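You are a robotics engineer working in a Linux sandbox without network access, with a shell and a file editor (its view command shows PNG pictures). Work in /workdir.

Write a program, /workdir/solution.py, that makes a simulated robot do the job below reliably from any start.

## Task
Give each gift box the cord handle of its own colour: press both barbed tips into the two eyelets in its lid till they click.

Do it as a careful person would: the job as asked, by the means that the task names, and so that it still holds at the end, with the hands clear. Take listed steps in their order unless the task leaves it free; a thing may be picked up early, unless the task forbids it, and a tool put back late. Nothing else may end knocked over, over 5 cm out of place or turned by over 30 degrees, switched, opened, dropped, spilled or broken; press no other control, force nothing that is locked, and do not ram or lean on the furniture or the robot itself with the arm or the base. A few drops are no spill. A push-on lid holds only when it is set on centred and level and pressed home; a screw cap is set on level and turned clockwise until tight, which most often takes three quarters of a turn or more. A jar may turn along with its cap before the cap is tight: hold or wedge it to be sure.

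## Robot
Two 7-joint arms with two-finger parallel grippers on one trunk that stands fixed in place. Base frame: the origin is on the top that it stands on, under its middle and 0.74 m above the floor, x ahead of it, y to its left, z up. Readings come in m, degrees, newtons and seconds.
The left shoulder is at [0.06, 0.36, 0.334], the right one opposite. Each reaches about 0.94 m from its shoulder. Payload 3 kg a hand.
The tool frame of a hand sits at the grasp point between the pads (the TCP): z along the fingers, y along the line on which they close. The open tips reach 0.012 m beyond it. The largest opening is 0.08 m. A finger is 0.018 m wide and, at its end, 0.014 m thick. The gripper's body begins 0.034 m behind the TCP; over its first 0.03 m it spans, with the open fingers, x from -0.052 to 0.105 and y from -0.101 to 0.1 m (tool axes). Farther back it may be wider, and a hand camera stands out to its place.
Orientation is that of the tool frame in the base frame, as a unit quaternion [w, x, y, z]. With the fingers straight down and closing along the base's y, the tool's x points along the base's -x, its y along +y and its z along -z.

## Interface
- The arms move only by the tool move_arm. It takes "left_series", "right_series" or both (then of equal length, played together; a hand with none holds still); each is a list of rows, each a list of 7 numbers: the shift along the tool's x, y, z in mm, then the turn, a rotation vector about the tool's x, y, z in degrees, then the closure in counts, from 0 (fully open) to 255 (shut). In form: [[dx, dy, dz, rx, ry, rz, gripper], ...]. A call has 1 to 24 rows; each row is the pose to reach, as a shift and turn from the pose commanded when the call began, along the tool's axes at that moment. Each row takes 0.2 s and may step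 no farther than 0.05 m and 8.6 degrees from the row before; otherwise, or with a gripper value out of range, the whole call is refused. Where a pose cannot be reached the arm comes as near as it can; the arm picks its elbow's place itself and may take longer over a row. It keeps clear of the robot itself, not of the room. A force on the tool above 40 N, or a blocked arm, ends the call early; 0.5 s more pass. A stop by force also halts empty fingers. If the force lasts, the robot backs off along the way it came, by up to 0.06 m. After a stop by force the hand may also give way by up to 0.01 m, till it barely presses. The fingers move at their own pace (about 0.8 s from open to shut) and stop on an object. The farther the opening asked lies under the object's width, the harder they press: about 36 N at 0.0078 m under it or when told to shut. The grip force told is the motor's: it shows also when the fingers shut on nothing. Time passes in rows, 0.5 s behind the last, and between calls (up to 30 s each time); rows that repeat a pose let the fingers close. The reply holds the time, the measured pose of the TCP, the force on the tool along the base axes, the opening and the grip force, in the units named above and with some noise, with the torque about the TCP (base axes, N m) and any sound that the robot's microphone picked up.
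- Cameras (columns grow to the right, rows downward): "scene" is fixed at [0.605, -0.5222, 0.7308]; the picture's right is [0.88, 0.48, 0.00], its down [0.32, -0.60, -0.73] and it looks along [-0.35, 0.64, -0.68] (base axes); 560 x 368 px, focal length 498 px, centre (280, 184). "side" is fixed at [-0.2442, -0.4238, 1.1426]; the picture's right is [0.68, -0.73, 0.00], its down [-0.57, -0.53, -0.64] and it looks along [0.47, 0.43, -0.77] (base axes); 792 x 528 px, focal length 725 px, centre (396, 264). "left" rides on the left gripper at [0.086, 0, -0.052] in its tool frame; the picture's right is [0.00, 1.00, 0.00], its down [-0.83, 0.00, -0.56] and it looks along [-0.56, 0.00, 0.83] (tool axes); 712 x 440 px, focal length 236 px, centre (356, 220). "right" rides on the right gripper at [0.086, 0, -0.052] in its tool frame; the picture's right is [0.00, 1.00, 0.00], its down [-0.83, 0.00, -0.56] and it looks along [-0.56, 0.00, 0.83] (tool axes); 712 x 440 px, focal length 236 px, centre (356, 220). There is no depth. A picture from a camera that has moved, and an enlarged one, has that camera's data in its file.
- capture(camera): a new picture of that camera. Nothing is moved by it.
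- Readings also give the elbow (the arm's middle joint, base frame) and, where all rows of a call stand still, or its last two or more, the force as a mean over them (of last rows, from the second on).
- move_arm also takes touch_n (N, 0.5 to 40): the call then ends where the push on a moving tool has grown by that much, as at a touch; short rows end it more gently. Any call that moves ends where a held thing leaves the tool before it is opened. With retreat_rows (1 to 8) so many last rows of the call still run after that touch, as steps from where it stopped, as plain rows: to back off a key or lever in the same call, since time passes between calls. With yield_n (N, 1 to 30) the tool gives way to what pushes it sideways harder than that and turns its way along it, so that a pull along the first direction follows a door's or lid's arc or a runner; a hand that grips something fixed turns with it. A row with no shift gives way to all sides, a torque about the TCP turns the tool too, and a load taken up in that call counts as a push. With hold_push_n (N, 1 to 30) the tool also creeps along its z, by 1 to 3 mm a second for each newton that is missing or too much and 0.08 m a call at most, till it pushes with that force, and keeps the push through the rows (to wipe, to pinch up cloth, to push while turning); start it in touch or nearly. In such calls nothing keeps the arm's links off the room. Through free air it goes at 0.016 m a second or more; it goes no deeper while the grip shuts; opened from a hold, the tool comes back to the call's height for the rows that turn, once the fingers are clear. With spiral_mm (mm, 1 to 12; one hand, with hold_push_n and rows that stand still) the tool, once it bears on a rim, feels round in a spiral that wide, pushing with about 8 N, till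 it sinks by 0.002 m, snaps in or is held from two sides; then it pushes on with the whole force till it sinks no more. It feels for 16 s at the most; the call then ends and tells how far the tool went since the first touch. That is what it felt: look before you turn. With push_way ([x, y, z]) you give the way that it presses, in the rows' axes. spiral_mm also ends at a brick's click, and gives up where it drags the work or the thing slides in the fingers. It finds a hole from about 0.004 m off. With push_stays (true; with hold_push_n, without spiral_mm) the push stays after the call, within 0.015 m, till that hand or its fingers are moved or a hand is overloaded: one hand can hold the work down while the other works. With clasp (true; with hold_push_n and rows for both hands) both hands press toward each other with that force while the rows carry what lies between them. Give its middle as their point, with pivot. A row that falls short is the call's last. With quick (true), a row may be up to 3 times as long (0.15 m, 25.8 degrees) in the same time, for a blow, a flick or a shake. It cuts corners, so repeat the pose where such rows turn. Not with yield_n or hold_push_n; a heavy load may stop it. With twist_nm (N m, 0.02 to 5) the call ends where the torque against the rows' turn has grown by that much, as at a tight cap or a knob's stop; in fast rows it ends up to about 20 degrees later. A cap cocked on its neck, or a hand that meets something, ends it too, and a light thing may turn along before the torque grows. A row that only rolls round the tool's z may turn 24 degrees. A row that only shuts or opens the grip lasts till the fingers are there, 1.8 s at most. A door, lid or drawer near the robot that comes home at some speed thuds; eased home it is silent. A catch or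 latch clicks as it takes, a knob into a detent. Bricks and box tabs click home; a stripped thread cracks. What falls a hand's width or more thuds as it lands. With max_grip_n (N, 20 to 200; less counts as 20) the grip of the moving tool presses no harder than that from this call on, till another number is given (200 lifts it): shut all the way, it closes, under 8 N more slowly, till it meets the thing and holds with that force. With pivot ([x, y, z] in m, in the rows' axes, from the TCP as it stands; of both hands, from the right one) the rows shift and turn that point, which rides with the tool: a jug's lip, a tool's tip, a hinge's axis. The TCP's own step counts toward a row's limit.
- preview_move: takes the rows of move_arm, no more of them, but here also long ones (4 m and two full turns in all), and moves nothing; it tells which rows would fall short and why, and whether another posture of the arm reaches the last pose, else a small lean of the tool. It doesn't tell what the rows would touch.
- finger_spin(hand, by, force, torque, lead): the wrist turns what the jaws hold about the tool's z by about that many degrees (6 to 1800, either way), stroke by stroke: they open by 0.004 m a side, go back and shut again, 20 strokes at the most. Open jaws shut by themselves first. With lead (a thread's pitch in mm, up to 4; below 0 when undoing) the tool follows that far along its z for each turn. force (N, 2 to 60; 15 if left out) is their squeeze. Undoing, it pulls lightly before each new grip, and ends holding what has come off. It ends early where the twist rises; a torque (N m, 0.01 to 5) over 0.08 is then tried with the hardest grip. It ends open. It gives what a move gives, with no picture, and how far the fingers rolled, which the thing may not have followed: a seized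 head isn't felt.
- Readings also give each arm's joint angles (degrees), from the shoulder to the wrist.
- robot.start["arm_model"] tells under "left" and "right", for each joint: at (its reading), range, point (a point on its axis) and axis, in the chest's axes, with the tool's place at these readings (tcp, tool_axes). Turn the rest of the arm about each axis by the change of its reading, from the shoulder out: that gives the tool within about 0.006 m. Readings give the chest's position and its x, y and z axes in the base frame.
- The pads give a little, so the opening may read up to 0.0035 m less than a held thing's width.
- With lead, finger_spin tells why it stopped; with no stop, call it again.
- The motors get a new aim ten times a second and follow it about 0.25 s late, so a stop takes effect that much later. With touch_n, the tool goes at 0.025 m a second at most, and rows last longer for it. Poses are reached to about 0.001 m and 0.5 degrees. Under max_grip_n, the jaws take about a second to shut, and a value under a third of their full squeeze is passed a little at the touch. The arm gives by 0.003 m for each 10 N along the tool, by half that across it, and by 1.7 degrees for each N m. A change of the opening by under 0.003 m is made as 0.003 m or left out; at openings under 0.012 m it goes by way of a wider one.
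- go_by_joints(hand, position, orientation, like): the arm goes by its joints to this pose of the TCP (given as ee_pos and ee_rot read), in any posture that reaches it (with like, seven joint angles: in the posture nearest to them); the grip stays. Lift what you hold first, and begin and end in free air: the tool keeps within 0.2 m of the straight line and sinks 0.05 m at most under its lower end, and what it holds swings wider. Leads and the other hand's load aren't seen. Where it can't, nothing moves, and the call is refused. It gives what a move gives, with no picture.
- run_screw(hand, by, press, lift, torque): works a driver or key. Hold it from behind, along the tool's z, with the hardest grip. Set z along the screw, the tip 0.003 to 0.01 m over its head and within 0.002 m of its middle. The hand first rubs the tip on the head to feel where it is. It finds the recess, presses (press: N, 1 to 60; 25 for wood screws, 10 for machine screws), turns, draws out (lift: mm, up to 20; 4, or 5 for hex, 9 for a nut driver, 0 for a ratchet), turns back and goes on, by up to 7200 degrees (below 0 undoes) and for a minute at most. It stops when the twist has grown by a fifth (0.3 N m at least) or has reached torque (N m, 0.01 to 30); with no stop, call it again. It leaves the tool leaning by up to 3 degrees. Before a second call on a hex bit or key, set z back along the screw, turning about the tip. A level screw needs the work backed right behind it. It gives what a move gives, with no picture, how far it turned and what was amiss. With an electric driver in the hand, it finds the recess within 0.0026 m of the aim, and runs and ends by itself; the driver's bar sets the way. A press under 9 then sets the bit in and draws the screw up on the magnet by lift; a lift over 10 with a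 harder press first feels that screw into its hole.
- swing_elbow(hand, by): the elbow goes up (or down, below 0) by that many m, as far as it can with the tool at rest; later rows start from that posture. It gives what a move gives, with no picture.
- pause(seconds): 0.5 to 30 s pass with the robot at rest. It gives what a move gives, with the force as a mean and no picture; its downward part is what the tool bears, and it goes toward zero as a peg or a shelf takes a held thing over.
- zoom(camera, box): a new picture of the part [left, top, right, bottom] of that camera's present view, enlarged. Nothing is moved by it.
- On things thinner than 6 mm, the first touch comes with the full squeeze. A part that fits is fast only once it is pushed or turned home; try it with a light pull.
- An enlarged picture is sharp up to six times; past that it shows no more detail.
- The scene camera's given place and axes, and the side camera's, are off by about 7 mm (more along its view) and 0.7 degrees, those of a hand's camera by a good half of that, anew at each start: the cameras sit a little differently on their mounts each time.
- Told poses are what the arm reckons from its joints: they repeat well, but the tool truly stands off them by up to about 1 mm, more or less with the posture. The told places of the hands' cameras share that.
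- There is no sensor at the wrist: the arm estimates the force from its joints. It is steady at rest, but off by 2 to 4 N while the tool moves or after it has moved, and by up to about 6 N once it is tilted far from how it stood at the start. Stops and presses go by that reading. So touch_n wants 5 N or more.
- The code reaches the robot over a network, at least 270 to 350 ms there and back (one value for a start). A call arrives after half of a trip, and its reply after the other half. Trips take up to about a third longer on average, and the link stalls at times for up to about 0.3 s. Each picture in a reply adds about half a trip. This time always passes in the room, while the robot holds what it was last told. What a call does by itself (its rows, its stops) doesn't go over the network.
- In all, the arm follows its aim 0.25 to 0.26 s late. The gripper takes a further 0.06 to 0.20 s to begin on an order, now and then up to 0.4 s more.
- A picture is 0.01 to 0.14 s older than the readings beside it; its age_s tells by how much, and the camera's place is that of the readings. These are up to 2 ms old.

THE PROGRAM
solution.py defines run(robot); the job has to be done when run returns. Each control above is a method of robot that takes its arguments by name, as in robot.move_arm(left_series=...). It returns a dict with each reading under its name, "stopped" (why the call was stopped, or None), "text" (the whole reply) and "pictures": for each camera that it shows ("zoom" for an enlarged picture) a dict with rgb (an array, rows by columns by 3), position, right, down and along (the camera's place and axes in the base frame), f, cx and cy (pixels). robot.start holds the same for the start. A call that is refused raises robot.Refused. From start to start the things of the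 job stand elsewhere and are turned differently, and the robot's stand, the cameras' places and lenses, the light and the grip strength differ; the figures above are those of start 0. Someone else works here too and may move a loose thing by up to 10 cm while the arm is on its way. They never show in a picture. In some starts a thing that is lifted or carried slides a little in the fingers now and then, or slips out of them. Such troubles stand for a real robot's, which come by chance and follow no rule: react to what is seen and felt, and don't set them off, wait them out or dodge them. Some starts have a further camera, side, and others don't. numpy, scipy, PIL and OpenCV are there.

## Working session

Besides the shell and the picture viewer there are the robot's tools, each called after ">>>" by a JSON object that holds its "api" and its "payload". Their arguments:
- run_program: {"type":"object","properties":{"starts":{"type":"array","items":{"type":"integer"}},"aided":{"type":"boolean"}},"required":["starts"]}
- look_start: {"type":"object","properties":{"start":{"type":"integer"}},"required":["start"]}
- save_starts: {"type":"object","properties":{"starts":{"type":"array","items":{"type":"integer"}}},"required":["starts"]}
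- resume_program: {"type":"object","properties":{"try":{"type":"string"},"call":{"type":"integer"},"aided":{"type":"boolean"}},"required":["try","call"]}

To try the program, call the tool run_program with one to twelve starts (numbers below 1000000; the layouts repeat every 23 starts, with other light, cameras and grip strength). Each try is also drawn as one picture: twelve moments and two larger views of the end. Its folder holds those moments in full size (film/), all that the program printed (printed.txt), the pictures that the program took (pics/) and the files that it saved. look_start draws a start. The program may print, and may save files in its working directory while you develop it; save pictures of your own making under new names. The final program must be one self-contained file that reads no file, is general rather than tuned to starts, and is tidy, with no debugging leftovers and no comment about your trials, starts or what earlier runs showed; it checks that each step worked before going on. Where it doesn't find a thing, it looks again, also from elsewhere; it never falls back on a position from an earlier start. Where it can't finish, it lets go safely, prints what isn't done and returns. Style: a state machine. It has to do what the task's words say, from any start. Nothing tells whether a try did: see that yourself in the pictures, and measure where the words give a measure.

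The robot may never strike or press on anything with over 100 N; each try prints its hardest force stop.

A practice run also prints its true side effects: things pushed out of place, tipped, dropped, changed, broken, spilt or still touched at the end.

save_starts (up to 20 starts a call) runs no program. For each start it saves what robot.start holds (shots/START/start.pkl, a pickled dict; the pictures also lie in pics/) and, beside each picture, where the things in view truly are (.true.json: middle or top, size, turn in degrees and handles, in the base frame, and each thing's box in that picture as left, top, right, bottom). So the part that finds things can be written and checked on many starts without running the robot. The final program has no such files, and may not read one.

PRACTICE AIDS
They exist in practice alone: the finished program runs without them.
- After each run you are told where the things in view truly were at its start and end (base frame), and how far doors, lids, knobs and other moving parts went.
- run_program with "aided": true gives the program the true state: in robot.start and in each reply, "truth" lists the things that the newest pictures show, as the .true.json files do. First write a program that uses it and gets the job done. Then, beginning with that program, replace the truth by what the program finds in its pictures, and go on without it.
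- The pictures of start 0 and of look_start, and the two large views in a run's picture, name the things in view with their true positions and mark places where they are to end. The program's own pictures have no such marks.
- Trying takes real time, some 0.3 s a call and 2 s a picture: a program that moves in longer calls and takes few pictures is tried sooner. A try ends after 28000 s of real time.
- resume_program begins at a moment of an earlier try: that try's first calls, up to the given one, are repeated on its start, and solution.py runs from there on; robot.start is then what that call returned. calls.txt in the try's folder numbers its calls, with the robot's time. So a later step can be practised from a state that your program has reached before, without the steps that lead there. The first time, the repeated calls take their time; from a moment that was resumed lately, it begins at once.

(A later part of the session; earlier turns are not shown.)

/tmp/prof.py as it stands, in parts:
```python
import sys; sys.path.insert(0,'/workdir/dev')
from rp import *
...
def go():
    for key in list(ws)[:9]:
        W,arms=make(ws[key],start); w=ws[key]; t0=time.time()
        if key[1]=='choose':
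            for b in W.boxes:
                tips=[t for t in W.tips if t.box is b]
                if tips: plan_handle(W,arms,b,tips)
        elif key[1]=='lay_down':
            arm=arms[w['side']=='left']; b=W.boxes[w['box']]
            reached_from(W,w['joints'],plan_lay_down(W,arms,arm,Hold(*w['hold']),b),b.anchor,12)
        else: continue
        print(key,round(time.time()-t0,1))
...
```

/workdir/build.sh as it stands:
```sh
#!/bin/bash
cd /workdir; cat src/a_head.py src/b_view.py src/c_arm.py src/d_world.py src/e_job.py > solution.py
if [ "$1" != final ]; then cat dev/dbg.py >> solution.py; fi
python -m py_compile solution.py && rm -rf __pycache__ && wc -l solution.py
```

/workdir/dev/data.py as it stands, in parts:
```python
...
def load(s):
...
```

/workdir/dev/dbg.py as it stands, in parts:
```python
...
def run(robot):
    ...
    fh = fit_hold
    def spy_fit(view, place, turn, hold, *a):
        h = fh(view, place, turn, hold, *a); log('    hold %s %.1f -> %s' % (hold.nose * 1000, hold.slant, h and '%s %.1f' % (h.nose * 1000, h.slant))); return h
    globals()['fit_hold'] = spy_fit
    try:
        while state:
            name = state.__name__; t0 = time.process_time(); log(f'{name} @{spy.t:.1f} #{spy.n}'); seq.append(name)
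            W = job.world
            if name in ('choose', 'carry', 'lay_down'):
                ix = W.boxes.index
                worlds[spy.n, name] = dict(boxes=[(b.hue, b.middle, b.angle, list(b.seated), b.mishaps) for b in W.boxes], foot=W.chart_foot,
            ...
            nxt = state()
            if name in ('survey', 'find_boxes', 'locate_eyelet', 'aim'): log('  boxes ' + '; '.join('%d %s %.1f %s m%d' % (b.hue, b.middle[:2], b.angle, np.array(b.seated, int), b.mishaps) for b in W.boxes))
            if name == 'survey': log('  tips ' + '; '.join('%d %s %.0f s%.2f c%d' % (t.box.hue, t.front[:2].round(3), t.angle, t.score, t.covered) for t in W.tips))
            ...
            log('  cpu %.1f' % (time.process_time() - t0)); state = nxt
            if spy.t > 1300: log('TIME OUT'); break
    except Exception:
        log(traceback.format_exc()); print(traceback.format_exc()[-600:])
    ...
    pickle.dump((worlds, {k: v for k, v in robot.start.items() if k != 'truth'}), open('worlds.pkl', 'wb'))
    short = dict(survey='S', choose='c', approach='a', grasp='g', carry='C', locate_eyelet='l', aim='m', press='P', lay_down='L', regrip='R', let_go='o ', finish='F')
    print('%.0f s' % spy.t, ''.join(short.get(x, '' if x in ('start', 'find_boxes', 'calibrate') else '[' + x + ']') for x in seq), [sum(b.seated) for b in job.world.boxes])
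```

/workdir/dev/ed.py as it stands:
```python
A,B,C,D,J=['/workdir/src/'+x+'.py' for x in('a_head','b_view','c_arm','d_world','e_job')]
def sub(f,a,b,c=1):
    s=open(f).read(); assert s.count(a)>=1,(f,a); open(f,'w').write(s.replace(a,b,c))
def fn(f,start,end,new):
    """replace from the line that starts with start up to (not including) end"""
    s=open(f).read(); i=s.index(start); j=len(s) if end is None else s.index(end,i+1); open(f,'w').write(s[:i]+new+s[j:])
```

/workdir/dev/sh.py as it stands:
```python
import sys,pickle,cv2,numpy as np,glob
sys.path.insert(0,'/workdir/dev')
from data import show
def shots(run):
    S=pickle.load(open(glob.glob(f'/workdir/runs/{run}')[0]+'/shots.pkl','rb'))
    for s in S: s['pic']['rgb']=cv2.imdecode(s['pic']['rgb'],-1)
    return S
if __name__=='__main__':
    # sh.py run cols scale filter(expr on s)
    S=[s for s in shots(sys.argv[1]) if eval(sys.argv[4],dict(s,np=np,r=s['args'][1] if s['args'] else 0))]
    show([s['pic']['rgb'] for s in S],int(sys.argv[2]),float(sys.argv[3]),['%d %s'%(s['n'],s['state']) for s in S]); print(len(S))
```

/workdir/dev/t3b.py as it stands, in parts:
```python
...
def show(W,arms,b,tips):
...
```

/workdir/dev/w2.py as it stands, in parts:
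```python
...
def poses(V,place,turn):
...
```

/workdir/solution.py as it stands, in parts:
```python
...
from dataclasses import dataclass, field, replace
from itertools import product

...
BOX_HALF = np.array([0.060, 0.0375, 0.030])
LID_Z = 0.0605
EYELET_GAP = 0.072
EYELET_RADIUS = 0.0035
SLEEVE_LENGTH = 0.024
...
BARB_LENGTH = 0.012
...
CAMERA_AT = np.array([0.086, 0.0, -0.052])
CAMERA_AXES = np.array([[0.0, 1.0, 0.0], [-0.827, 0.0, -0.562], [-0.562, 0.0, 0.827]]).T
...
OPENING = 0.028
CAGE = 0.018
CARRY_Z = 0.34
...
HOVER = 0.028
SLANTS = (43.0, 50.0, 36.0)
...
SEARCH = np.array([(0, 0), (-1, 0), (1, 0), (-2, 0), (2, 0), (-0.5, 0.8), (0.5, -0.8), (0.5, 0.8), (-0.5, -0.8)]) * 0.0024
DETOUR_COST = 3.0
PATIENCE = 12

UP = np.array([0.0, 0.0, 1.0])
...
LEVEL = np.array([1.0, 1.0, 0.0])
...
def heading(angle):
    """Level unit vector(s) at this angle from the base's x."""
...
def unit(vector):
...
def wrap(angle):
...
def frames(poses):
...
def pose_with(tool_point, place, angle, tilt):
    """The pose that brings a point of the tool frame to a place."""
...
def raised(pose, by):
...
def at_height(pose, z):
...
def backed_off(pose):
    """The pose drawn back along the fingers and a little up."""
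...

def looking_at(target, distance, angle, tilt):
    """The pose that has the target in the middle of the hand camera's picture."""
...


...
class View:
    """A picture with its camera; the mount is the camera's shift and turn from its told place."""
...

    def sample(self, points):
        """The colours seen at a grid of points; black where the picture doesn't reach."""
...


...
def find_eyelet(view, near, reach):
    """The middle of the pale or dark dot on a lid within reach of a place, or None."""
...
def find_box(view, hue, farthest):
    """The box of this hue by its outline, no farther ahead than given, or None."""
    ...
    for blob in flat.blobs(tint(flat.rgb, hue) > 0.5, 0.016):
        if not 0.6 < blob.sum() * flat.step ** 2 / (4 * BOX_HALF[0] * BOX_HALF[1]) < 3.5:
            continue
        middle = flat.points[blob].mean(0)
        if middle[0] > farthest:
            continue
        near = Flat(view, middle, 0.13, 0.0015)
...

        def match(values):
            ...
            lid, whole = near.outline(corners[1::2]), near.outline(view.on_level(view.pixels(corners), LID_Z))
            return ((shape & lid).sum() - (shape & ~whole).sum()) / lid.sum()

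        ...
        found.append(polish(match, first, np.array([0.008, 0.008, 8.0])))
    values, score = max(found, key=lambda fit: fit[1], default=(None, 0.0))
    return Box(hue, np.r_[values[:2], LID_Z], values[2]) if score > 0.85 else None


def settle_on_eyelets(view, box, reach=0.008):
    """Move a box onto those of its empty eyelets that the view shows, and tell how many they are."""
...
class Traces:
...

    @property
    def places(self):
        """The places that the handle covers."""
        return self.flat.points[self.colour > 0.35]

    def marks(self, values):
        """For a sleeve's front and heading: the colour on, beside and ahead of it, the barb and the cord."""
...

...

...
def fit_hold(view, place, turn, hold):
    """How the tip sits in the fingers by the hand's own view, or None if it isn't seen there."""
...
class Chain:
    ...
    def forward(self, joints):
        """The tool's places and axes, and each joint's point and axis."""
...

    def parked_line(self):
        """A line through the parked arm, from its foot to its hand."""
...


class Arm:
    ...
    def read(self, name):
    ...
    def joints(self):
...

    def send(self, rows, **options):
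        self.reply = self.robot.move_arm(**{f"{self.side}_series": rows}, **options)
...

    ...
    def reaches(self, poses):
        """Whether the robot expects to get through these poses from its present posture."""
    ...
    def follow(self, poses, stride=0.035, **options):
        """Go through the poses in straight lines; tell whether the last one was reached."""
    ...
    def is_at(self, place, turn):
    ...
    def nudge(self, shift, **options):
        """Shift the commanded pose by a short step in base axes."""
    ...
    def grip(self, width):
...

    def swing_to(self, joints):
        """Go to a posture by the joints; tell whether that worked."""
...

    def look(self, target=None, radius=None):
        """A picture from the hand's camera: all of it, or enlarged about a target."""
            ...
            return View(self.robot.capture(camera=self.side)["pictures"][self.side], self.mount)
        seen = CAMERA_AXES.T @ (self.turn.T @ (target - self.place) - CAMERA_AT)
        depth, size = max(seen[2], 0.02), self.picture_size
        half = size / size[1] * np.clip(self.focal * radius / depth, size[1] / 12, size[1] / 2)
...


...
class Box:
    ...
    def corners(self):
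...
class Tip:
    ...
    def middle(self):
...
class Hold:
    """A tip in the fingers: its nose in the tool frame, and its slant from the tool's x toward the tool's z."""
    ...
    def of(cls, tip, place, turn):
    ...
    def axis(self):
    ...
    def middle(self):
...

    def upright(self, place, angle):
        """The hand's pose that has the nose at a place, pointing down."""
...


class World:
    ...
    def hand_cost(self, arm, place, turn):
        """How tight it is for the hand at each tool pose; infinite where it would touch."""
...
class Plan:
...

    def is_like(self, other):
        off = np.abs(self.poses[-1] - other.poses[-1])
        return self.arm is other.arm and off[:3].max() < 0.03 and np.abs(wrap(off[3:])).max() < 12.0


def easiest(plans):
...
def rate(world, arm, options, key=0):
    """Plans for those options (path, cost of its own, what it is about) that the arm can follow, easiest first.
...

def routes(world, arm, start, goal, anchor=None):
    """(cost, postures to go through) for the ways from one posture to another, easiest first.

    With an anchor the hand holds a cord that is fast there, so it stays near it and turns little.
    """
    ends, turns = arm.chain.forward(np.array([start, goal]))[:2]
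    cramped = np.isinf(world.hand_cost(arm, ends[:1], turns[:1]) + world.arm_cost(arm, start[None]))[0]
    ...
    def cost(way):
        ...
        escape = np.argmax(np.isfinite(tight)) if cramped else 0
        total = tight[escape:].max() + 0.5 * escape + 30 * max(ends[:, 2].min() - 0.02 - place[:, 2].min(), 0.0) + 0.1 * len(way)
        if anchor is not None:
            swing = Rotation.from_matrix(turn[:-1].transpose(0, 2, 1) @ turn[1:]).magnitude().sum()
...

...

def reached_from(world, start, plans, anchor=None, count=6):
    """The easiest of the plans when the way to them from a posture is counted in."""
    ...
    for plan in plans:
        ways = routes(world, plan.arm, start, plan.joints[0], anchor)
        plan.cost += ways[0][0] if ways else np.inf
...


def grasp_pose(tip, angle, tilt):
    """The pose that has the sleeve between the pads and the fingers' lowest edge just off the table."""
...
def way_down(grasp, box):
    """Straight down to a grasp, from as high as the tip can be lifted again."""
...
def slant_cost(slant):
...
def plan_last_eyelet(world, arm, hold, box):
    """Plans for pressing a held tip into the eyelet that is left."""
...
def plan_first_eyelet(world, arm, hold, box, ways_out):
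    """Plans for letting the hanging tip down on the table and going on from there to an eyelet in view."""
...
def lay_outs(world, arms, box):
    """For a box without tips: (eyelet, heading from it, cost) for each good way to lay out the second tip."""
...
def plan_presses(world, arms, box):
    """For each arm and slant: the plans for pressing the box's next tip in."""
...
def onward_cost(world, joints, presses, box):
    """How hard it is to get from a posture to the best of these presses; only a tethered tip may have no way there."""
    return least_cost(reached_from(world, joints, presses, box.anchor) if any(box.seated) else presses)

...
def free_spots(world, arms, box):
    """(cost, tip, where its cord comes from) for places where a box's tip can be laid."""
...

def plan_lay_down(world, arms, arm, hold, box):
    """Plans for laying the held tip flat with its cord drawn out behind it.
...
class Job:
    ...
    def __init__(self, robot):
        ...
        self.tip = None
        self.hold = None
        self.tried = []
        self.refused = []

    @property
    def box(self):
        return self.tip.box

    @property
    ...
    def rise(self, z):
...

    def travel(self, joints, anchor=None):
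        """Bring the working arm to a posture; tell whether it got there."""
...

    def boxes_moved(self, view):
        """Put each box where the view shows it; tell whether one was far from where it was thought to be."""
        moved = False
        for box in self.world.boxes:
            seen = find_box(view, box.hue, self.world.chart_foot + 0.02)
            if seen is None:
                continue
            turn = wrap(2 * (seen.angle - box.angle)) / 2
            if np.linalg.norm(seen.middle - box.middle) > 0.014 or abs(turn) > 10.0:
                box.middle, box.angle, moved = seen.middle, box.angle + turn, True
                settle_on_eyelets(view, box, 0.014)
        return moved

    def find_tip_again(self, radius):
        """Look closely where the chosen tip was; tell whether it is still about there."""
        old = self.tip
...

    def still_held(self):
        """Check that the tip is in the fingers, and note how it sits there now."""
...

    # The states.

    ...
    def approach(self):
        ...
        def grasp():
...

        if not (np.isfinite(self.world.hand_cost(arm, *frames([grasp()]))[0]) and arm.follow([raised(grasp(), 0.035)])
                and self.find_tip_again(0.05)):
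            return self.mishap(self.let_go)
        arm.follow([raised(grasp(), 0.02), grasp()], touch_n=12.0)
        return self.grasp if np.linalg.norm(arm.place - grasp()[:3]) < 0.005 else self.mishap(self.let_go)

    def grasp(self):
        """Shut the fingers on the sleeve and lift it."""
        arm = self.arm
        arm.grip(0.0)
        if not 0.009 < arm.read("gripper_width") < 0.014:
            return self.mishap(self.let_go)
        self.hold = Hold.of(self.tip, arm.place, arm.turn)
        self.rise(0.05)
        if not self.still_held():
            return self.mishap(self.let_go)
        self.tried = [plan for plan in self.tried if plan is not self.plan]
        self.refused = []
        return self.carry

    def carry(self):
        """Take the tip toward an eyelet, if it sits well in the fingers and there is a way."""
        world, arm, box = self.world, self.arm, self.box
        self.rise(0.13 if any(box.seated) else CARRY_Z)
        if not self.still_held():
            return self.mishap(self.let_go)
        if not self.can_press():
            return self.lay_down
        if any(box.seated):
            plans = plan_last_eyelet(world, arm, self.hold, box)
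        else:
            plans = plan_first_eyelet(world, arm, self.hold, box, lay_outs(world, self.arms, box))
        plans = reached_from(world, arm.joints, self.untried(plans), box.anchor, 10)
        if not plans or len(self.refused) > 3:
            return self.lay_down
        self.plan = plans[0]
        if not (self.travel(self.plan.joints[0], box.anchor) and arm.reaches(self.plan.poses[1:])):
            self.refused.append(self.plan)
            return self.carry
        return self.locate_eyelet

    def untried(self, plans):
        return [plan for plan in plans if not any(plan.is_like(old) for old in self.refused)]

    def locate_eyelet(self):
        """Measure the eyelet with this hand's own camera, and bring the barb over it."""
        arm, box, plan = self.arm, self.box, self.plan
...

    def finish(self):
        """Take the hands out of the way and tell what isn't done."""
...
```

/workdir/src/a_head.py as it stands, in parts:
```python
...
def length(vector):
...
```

```bash
cd /workdir; export OMP_NUM_THREADS=1; cat > /tmp/ed2.py <<'E'
import sys; sys.path.insert(0,'/workdir/dev')
from ed import *
# --- view guards
sub(B,'''    def sample(self, points):''','''    def shows(self, points):
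        """Whether all these points are in the picture and are seen well from above."""
        pixels, steep = self.pixels(points), unit(self.origin - points)[..., 2] > 0.4
        return bool(steep.all() and (pixels > 0).all() and (pixels < self.rgb.shape[1::-1]).all())

    def sample(self, points):''')
sub(B,'''        if middle[0] > farthest:
            continue''','''        if middle[0] > farthest or not view.shows(middle):
            continue''')
sub(B,'''            return ((shape & lid).sum() - (shape & ~whole).sum()) / lid.sum()''','''            return ((shape & lid).sum() - (shape & ~whole).sum()) * near.step ** 2 / LID_AREA''')
sub(B,'flat.step ** 2 / (4 * BOX_HALF[0] * BOX_HALF[1]) < 3.5','flat.step ** 2 / LID_AREA < 3.5')
sub(B,'''    values, score = max(found, key=lambda fit: fit[1], default=(None, 0.0))
    return Box(hue, np.r_[values[:2], LID_Z], values[2]) if score > 0.85 else None
''','''    values, score = max(found, key=lambda fit: fit[1], default=(np.zeros(3), 0.0))
    box = Box(hue, np.r_[values[:2], LID_Z], values[2])
    return box if score > 0.87 and view.shows(box.corners()[1::2]) else None
''')
sub(A,'LID_Z = 0.0605\n','LID_Z = 0.0605\nLID_AREA = 4 * BOX_HALF[0] * BOX_HALF[1]\n')
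sub(A,'PATIENCE = 12','PATIENCE = 16')
# --- arm
sub(C,'''    def send(self, rows, **options):''','''    @property
    def holds(self):
        """Whether the fingers are shut on something as thick as a tip."""
        return self.closure > 250 and 0.008 < self.read("gripper_width") < 0.015

    def send(self, rows, **options):''')
fn(C,'    def swing_to','    def look','''    def swing_to(self, joints, splits=2):
        """Go to a posture by the joints, in shorter legs if need be; tell whether that worked."""
        place, turn = (part[0] for part in self.chain.forward(joints[None])[:2])
        quaternion = np.roll(Rotation.from_matrix(turn).as_quat(), 1)
        try:
            self.reply = self.robot.go_by_joints(hand=self.side, position=place.tolist(),
                                                 orientation=quaternion.tolist(), like=joints.tolist())
        except self.robot.Refused:
            return splits > 0 and all(self.swing_to(stop, splits - 1) for stop in ((self.joints + joints) / 2, joints))
        return self.is_at(place, turn) and not self.reply["stopped"]

    def from_camera(self, point):
        return CAMERA_AXES.T @ (self.turn.T @ (point - self.place) - CAMERA_AT)

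    def sees(self, point):
        """Whether a point is in the part of the camera's picture that the fingers leave free."""
        right, down, along = self.from_camera(point)
        return abs(right) < 1.35 * along and -0.85 * along < down < 0.05 * along

''')
sub(C,'''        seen = CAMERA_AXES.T @ (self.turn.T @ (target - self.place) - CAMERA_AT)
''','''        seen = self.from_camera(target)
''')
# --- routes
sub(D,'''def routes(world, arm, start, goal, anchor=None):
    """(cost, postures to go through) for the ways from one posture to another, easiest first.

    With an anchor the hand holds a cord that is fast there, so it stays near it and turns little.
    """
''','''def routes(world, arm, start, goal, load=None):
    """(cost, postures to go through) for the ways from one posture to another, easiest first.

    The load is the box whose handle is in the hand. It is carried low over the open table;
    where its cord is fast in the box, the hand stays near there and turns little.
    """
    anchor = load and load.anchor
''')
sub(D,'''        total = tight[escape:].max() + 0.5 * escape + 30 * max(ends[:, 2].min() - 0.02 - place[:, 2].min(), 0.0) + 0.1 * len(way)
''','''        dip = max(ends[:, 2].min() - 0.02 - place[:, 2].min(), 0.0)
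        total = tight[escape:].max() + 0.5 * escape + 30 * dip + 0.1 * len(way)
        if load is not None:
            total += 8 * np.maximum(place.max(0) - [load.middle[0], np.inf, CARRY_Z + 0.04], 0.0).sum()
''')
sub(D,'def reached_from(world, start, plans, anchor=None, count=6):','def reached_from(world, start, plans, load=None, count=6):')
sub(D,'ways = routes(world, plan.arm, start, plan.joints[0], anchor)','ways = routes(world, plan.arm, start, plan.joints[0], load)')
sub(D,'reached_from(world, joints, presses, box.anchor) if','reached_from(world, joints, presses, box) if')
sub(D,'''    def upright(self, place, angle):''','''    def is_like(self, other):
        return length(self.nose - other.nose) < 0.0013 and abs(self.slant - other.slant) < 3.0

    def upright(self, place, angle):''')
fn(D,'def plan_lay_down',None,'''def plan_lay_down(world, arms, arm, hold, box, regrip):
    """Plans for laying the held tip flat with its cord drawn out behind it.

    Those that are about a tip end with a new grip on it, the others with the hand drawn back.
    """
    backward = hold.axis[0] < 0
    tilt = np.clip(-wrap(hold.slant - 180.0 * backward), -50.0, 24.0)
    stops = ((0.0, 0.12),) if any(box.seated) else ((1.0, 0.32), (1.0, 0.245), (0.45, 0.115))
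    spots, plans = free_spots(world, arms, box), []
    presses = plan_presses(world, arms, box) if regrip and not backward else {}
    for slant in [slant for slant in SLANTS if presses.get((arm, slant))] + [None] if spots else []:
        takes = [grasp_pose(tip, tip.angle + 180.0, -(slant or SLANTS[0])) for _, tip, _ in spots]
        tight = np.minimum(world.hand_cost(arm, *frames(takes)), np.inf if slant else 3.0)
        options = []
        for (cost, tip, source), take, more in zip(spots, takes, tight):
            nose = tip.front + BARB_LENGTH * heading(tip.angle)
            end = pose_with(hold.nose, nose, tip.angle + 180.0 * (not backward), tilt)
            end[2] = max(end[2], grasp_pose(tip, 0.0, tilt)[2]) + 0.001
            back = np.r_[(source - end[:3])[:2], 0.0, 0.0, 0.0]
            last = take if slant else backed_off(end)
            path = [at_height(end + share * back, z) for share, z in stops] + [raised(end, 0.025), end]
            options.append((path + [last, at_height(last, 0.14)], cost + more, tip if slant else None))
        options = sorted(options, key=lambda option: option[1])[:400]
        for plan in rate(world, arm, options, key=len(stops) + 2)[:8]:
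            onward = onward_cost(world, plan.joints[-1], presses[arm, slant], box) if slant else 20.0
            plans.append(replace(plan, cost=plan.cost + onward + slant_cost(slant or SLANTS[0])))
    return easiest(plans)


def plan_put_back(world, arm, grasp, box):
    """Plans for putting the held tip back where it was taken."""
    return rate(world, arm, [(way_down(grasp, box) + [raised(grasp, 0.035), raised(grasp, 0.11)], 40.0, None)], key=3)
''')
# --- job
sub(J,'''        self.hold = None
        self.tried = []
        self.refused = []
''','''        self.hold = None
        self.taken_at = None
        self.tried = []
        self.refused = []
        self.misses = 0
        self.reseats = 0
        self.faults = 0
''')
fn(J,'    def travel','    def park','''    def travel(self, joints, load=None):
        """Bring the working arm to a posture; tell whether it got there."""
        self.arm.parked = False
        for attempt in range(4):
            ways = routes(self.world, self.arm, self.arm.joints, joints, load)
            if not ways and load is None:
                self.rise(min(self.arm.place[2] + 0.1, 0.45))
            elif ways and all(self.arm.swing_to(stop) for stop in ways[attempt % len(ways)][1]):
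                return True
            elif not ways or self.arm.reply.get("stopped"):
                break
        return False

''')
fn(J,'    def boxes_moved','    def find_tip_again','''    def boxes_moved(self, view):
        """Put each box where the view shows it; tell whether one was far from where it was thought to be."""
        moved = False
        for box in self.world.boxes:
            seen = find_box(view, box.hue, self.world.chart_foot + 0.02)
            if seen is None:
                continue
            turn = wrap(2 * (seen.angle - box.angle)) / 2
            seen.angle, seen.seated = box.angle + turn, box.seated
            far = length(seen.middle - box.middle) > 0.014 or abs(turn) > 10.0
            if far and (settle_on_eyelets(view, seen, 0.014) or not box.empty):
                box.middle, box.angle, moved = seen.middle, seen.angle, True
        return moved

''')
fn(J,'    def still_held','    # The states.','''    def see_hold(self):
        """How the tip sits between the fingers, or None if it isn't seen there."""
        arm = self.arm
        return fit_hold(arm.look(arm.place + arm.turn @ self.hold.middle, 0.028), arm.place, arm.turn, self.hold)

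    def still_held(self):
        """Check that the tip is in the fingers, and note how it sits there now."""
        if self.arm.holds:
            self.hold = self.see_hold() or replace(self.hold, is_seen=False)
        return self.arm.holds

    def over_eyelet(self, height):
        """The pose that has the nose so high over the place that is to be tried."""
        angle, off = self.plan.poses[-3, 3], SEARCH[self.misses]
        shift = off[0] * heading(angle) + off[1] * heading(angle + 90.0) + height * UP
        return self.hold.upright(self.box.eyelet(self.plan.about) + shift, angle)

    def is_free(self, pose):
        return np.isfinite(self.world.hand_cost(self.arm, *frames([pose]))[0])

    def untried(self, plans):
        return [plan for plan in plans if not any(plan.is_like(old) for old in self.refused)]

    def another_way(self):
        self.refused.append(self.plan)
        return self.carry

    def mishap(self, state):
        self.box.mishaps += 1
        return state

    def set_down(self, regrip):
        """Lay the held tip on the table, or else as low as the hand can go; tell the plan that was followed."""
        world, arm, box = self.world, self.arm, self.box
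        self.rise(0.13 if any(box.seated) else CARRY_Z)
        self.refused = []
        plans = plan_lay_down(world, self.arms, arm, self.hold, box, regrip)
        plans += plan_put_back(world, arm, self.taken_at, box)
        while arm.holds and len(self.refused) < 4:
            plan = next(iter(reached_from(world, arm.joints, self.untried(plans), box, 34)), None)
            if plan is None:
                break
            if self.travel(plan.joints[0], box) and arm.reaches(plan.poses[1:]):
                if arm.follow(plan.poses[1:-3], stride=0.025):
                    arm.follow(plan.poses[-3:-2], touch_n=10.0)
                    return plan
            self.refused.append(plan)
        lower = list(takewhile(self.is_free, (at_height(arm.pose, z) for z in np.arange(arm.place[2], 0.04, -0.01))))
        if arm.holds and lower:
            arm.follow(lower[-1:], touch_n=10.0)
        return None

''')
sub(J,'''        if not (np.isfinite(self.world.hand_cost(arm, *frames([grasp()]))[0]) and arm.follow([raised(grasp(), 0.035)])
                and self.find_tip_again(0.05)):''','''        if not (self.is_free(grasp()) and arm.follow([raised(grasp(), 0.035)]) and self.find_tip_again(0.05)):''')
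fn(J,'    def grasp(self):\n        """Shut','    def finish','''    def grasp(self):
        """Shut the fingers on the sleeve and lift it."""
        arm = self.arm
        arm.grip(0.0)
        if not arm.holds:
            return self.mishap(self.let_go)
        self.hold, self.taken_at, self.refused = Hold.of(self.tip, arm.place, arm.turn), arm.pose, []
        self.rise(0.05)
        return self.carry if self.still_held() else self.mishap(self.let_go)

    def carry(self):
        """Take the tip toward an eyelet, if it sits well in the fingers and there is a way."""
        world, arm, box = self.world, self.arm, self.box
        if arm.holds:
            self.rise(0.13 if any(box.seated) else CARRY_Z)
        if not self.still_held():
            return self.mishap(self.let_go)
        if box.mishaps >= PATIENCE or len(self.refused) > 3 or not (self.hold.is_seen or box.mishaps > 5):
            return self.put_away
        if not self.hold.is_fit_to_press:
            return self.lay_down
        if any(box.seated):
            plans = plan_last_eyelet(world, arm, self.hold, box)
        else:
            plans = plan_first_eyelet(world, arm, self.hold, box, lay_outs(world, self.arms, box))
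        plans = reached_from(world, arm.joints, self.untried(plans), box, 10)
        if not plans:
            return self.lay_down
        self.plan, self.misses, self.reseats = plans[0], 0, 0
        if self.travel(self.plan.joints[0], box) and arm.reaches(self.plan.poses[1:]):
            return self.locate_eyelet
        return self.another_way()

    def locate_eyelet(self):
        """Measure the eyelet with this hand's own camera on the way down, and bring the barb over it."""
        arm, box, which = self.arm, self.box, self.plan.about
        if not self.still_held():
            return self.mishap(self.let_go)
        if self.boxes_moved(arm.look()) or not self.hold.is_fit_to_press:
            return self.mishap(self.carry)
        way = list(self.plan.poses[1:-3])
        while way and not arm.sees(box.eyelet(which)):
            if not arm.follow([way.pop(0)], stride=0.025):
                return self.another_way()
        view = arm.look(box.middle, 0.06)
        settle_on_eyelets(view, box, 0.012)
        eyelet = find_eyelet(view, box.eyelet(which), 0.006)
        if eyelet is not None:
            box.middle = box.middle + eyelet - box.eyelet(which)
        return self.line_up if arm.follow([*way, self.over_eyelet(HOVER)], stride=0.025) else self.another_way()

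    def line_up(self):
        """From close by, correct the eyelet's place across the line of sight."""
        arm, box, which = self.arm, self.box, self.plan.about
        if not self.still_held():
            return self.mishap(self.let_go)
        eyelet = find_eyelet(arm.look(box.eyelet(which), 0.02), box.eyelet(which), 0.008)
        if eyelet is not None:
            side = arm.turn[:, 1]
            box.middle = box.middle + side * LEVEL * (side @ (eyelet - box.eyelet(which)))
        return self.aim if self.hold.is_seen else self.another_way()

    def aim(self):
        """Set the barb upright just over the eyelet, anew for as long as it shifts in the fingers."""
        for _ in range(4):
            before = self.hold
            if not (before.is_fit_to_press and self.is_free(self.over_eyelet(-BARB_LENGTH))):
                return self.mishap(self.carry)
            if not self.arm.follow([self.over_eyelet(0.004)], stride=0.012):
                break
            if not self.still_held():
                return self.mishap(self.let_go)
            if self.hold.is_like(before):
                return self.press
        return self.another_way()

    def press(self):
        """Push down in short steps till the barb clicks; the arm's give tells how hard it bears."""
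        arm = self.arm
        top, asked = arm.place[2], 0.0
        nose = top + (arm.turn @ self.hold.nose)[2]
        for step in (0.006, 0.002, 0.002, *[0.003] * 5):
            free = arm.nudge(-step * UP)
            asked += step
            gone = top - arm.place[2]
            depth, give = LID_Z - (nose - gone), asked - gone
            clicked = "snap" in arm.reply["text"] and depth > BARB_LENGTH / 2
            if clicked or not free or give > (0.0075 if depth > 0.003 else 0.0032) or depth > 0.0115:
                break
        if clicked or (depth > 0.003 and give > 0.002 and self.reseats < 3 and arm.holds):
            arm.nudge(max(give - 0.001, 0.0) * UP)
            self.box.seated[self.plan.about] = clicked
            return self.let_go if clicked else self.reseat
        arm.nudge((asked + max(LID_Z + 0.004 - nose, 0.0)) * UP)
        self.misses += 1
        return self.aim if depth <= 0.003 and self.misses < len(SEARCH) else self.mishap(self.put_away)

    def reseat(self):
        """With the barb part way in, let the tip stand free, and take hold of it as it stands."""
        arm, box = self.arm, self.box
        self.reseats += 1
        arm.grip(CAGE)
        standing = self.see_hold()
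        if standing is not None:
            box.middle = box.middle + arm.turn[:, 1] * LEVEL * (standing.nose[1] - self.hold.nose[1])
        arm.follow([self.over_eyelet(-0.007)], stride=0.012)
        arm.grip(0.0)
        return self.press if arm.holds else self.mishap(self.let_go)

    def lay_down(self):
        """Lay the tip flat where the fingers can take a better hold of it."""
        self.plan = self.set_down(regrip=True)
        return self.mishap(self.regrip if self.plan and self.plan.about and self.arm.holds else self.let_go)

    def put_away(self):
        """Lay the tip flat in order to look at everything anew."""
        self.set_down(regrip=False)
        return self.mishap(self.let_go)

    def regrip(self):
        """With the tip lying between them, open the fingers a little and lean them toward its barb."""
        arm, take = self.arm, self.plan.poses[-2]
        self.tip = self.plan.about
        arm.grip(CAGE)
        arm.follow([raised(take, 0.002), take], touch_n=12.0)
        return self.grasp if length(arm.place - take[:3]) < 0.005 else self.let_go

    def let_go(self):
        """Open the fingers and draw the hand back along them, then up."""
        arm = self.arm
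        arm.grip(OPENING)
        if arm.place[2] < 0.12 and self.is_free(backed_off(arm.pose)):
            arm.follow([backed_off(arm.pose)], stride=0.015)
        self.rise(0.2)
        return self.survey

''')
sub(J,'return self.grasp if np.linalg.norm(arm.place - grasp()[:3])','return self.grasp if length(arm.place - grasp()[:3])')
sub(J,'        self.faults = 0\n','')
sub(A,'from itertools import product','from itertools import product, takewhile')
sub('/workdir/dev/dbg.py',"aim='m',","line_up='u', aim='m', reseat='X', put_away='A',")
sub('/workdir/dev/dbg.py',"if name in ('choose', 'carry', 'lay_down'):\n                ix","if name in ('choose', 'carry', 'lay_down', 'put_away'):\n                ix")
sub('/workdir/dev/dbg.py',"'locate_eyelet', 'aim'): log","'locate_eyelet', 'line_up'): log")
sub('/workdir/dev/dbg.py',"spy.t > 1300","spy.t > 1000")
E
python /tmp/ed2.py && sed -i 's/b.anchor,12)/b,12)/; s/arm,Hold(\*w\[.hold.\]),b)/arm,Hold(*w["hold"]),b,True)/' /tmp/prof.py && sed -i 's/),b),b.anchor,12)/),b,True),b,12)/' dev/t3b.py && ./build.sh && python -m pyflakes solution.py 2>&1 | head; cat > /tmp/fb.py <<'E'
import sys,glob; sys.path.insert(0,'/workdir/dev')
from sh import *
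for f in('a_head','b_view','c_arm','d_world'): exec(open(f'/workdir/src/{f}.py').read())
from collections import Counter
st=Counter()
for run in ('016_start0','016_start5','016_start7','016_start8','013_start1','013_start6'):
    for s in shots(run):
        if s['args'] and s['args'][1]<0.15 or 'boxes' not in s or not s['boxes'] or s['state'] in('calibrate',): continue
        v=View(s['pic'],s['mount'])
        for h,m,a,se in s['boxes']:
            b=find_box(v,h,s['foot']+0.02)
            T=[t for t in s['truth'] if 'gift' in t['name']]
            if b is None: st[s['state'],'none']+=1; continue
            d=min(np.hypot(*(b.middle[:2]-t['centre'][:2])) for t in T)
            st[s['state'],'ok' if d<0.01 else 'BAD']+=1
            if d>=0.01: print(run,s['n'],s['state'],h,d)
print(sorted(st.items()))
E
python /tmp/fb.py
```

```text
1654 solution.py
python3.13: No module named pyflakes
016_start0 30 survey -80.5 0.19273815698735416
016_start0 66 survey -80.5 0.19141346568634296
016_start0 100 survey -80.5 0.19242943299024037
016_start0 146 survey -80.5 0.1934489438670103
016_start0 176 locate_eyelet -23.5 0.1742337167844429
016_start0 192 survey -80.5 0.19180940467935315
016_start0 239 survey -80.5 0.1907966943406143
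016_start7 58 locate_eyelet -23.5 0.18377051034432257
016_start8 30 survey -78.5 0.1621484215086569
016_start8 118 survey -78.5 0.1633001214807163
016_start8 143 locate_eyelet -78.5 0.16007813258678075
016_start8 270 locate_eyelet -78.5 0.15958637764624908
016_start8 399 locate_eyelet -78.5 0.15999275481112474
016_start8 528 locate_eyelet -78.5 0.1598983270241371
016_start8 658 locate_eyelet -78.5 0.1598309568461387
016_start8 773 survey -78.5 0.1619402879578571
013_start1 29 survey 131.5 0.2166555291823267
013_start1 50 survey 131.5 0.21674414391490962
013_start1 71 survey 131.5 0.2167614243881463
013_start1 92 survey 131.5 0.2167595629746934
013_start1 113 survey 131.5 0.21702892847160885
013_start1 146 survey 131.5 0.2167048321648044
013_start1 167 survey 131.5 0.2166658510172294
013_start1 188 survey 131.5 0.21680133270443136
013_start1 209 survey 131.5 0.21689552467664835
013_start1 230 survey 131.5 0.21698543101586032
013_start1 264 survey 131.5 0.21631039831140014
013_start1 275 survey 131.5 0.21645053724517527
013_start1 287 survey 131.5 0.21618953351961162
013_start1 298 survey 131.5 0.21655031766699118
013_start1 309 survey 131.5 0.21627813645611654
013_start1 316 survey 131.5 0.21635951670911852
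013_start1 327 survey 131.5 0.21634603169348302
013_start1 338 survey 131.5 0.21668669686325379
013_start1 357 survey 131.5 0.22059520046703593
013_start1 360 survey 131.5 0.2168851315488621
013_start6 29 survey 129.5 0.18770756797180113
013_start6 62 survey 129.5 0.1874410367939306
013_start6 84 survey 129.5 0.186753470049332
013_start6 121 survey 129.5 0.18712418994736016
013_start6 142 survey 129.5 0.18686757331918008
013_start6 163 survey 129.5 0.18669215597401864
013_start6 185 survey 129.5 0.18727675013567213
013_start6 206 survey 129.5 0.1876771322651585
013_start6 227 survey 129.5 0.18748894863360605
013_start6 239 survey 129.5 0.18776319573821812
013_start6 251 survey 129.5 0.18717342319248817
013_start6 258 survey 129.5 0.187262843585164
013_start6 279 survey 129.5 0.18755259751795847
013_start6 286 survey 129.5 0.18743765090161407
013_start6 298 survey 129.5 0.1875205043112732
013_start6 305 survey 129.5 0.18766827566837896
013_start6 326 survey 129.5 0.18740986745953617
013_start6 347 survey 129.5 0.18769550856874564
013_start6 368 survey 129.5 0.18740871758735286
013_start6 389 survey 129.5 0.18751443812465132
013_start6 410 survey 129.5 0.18733137700681735
013_start6 431 survey 129.5 0.1874393662682341
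013_start6 452 survey 129.5 0.1866451978307608
013_start6 473 survey 129.5 0.18742706148782237
013_start6 494 survey 129.5 0.18763952549906263
013_start6 515 survey 129.5 0.18753073429906134
013_start6 536 survey 129.5 0.18742669386342908
[(('aim', 'none'), 9), (('approach', 'none'), 186), (('approach', 'ok'), 15), (('locate_eyelet', 'BAD'), 7), (('locate_eyelet', 'none'), 84), (('locate_eyelet', 'ok'), 20), (('survey', 'BAD'), 56), (('survey', 'none'), 8), (('survey', 'ok'), 149)]
```

```bash
cd /workdir; export OMP_NUM_THREADS=1; cat > /tmp/fb.py <<'E'
import sys,glob; sys.path.insert(0,'/workdir/dev')
from sh import *
for f in('a_head','b_view','c_arm','d_world'): exec(open(f'/workdir/src/{f}.py').read())
from collections import Counter
st=Counter(); ims=[];lab=[]
for run in ('016_start0','016_start5','016_start7','016_start8','013_start1','013_start6'):
    for s in shots(run):
        if s['args'] and s['args'][1]<0.15 or 'boxes' not in s or not s['boxes'] or s['state'] in('calibrate','approach'): continue
        v=View(s['pic'],s['mount'])
        for h,m,a,se in s['boxes']:
            if s['state']!='survey' and h!=s['hue']: continue
            b=find_box(v,h,s['foot']+0.02); sh=v.shows(Box(h,m,a).corners()[1::2])
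            if b is None:
                st[s['state'],'none',sh]+=1
                if sh and len(ims)<12: ims.append(s['pic']['rgb']); lab.append('%s %d %s %d'%(run[-1],s['n'],s['state'],h))
                continue
            d=np.hypot(*(b.middle-m)[:2])
            st[s['state'],'ok' if d<0.01 else 'BAD']+=1
            if d>=0.01: print(run,s['n'],s['state'],h,d)
print(sorted(st.items())); show(ims,4,0.45,lab)
E
python /tmp/fb.py
```

```text
016_start5 164 survey -82.5 0.6989049538265922
[(('aim', 'none', False), 3), (('locate_eyelet', 'none', False), 26), (('locate_eyelet', 'ok'), 11), (('survey', 'BAD'), 1), (('survey', 'none', True), 8), (('survey', 'ok'), 204)]
```

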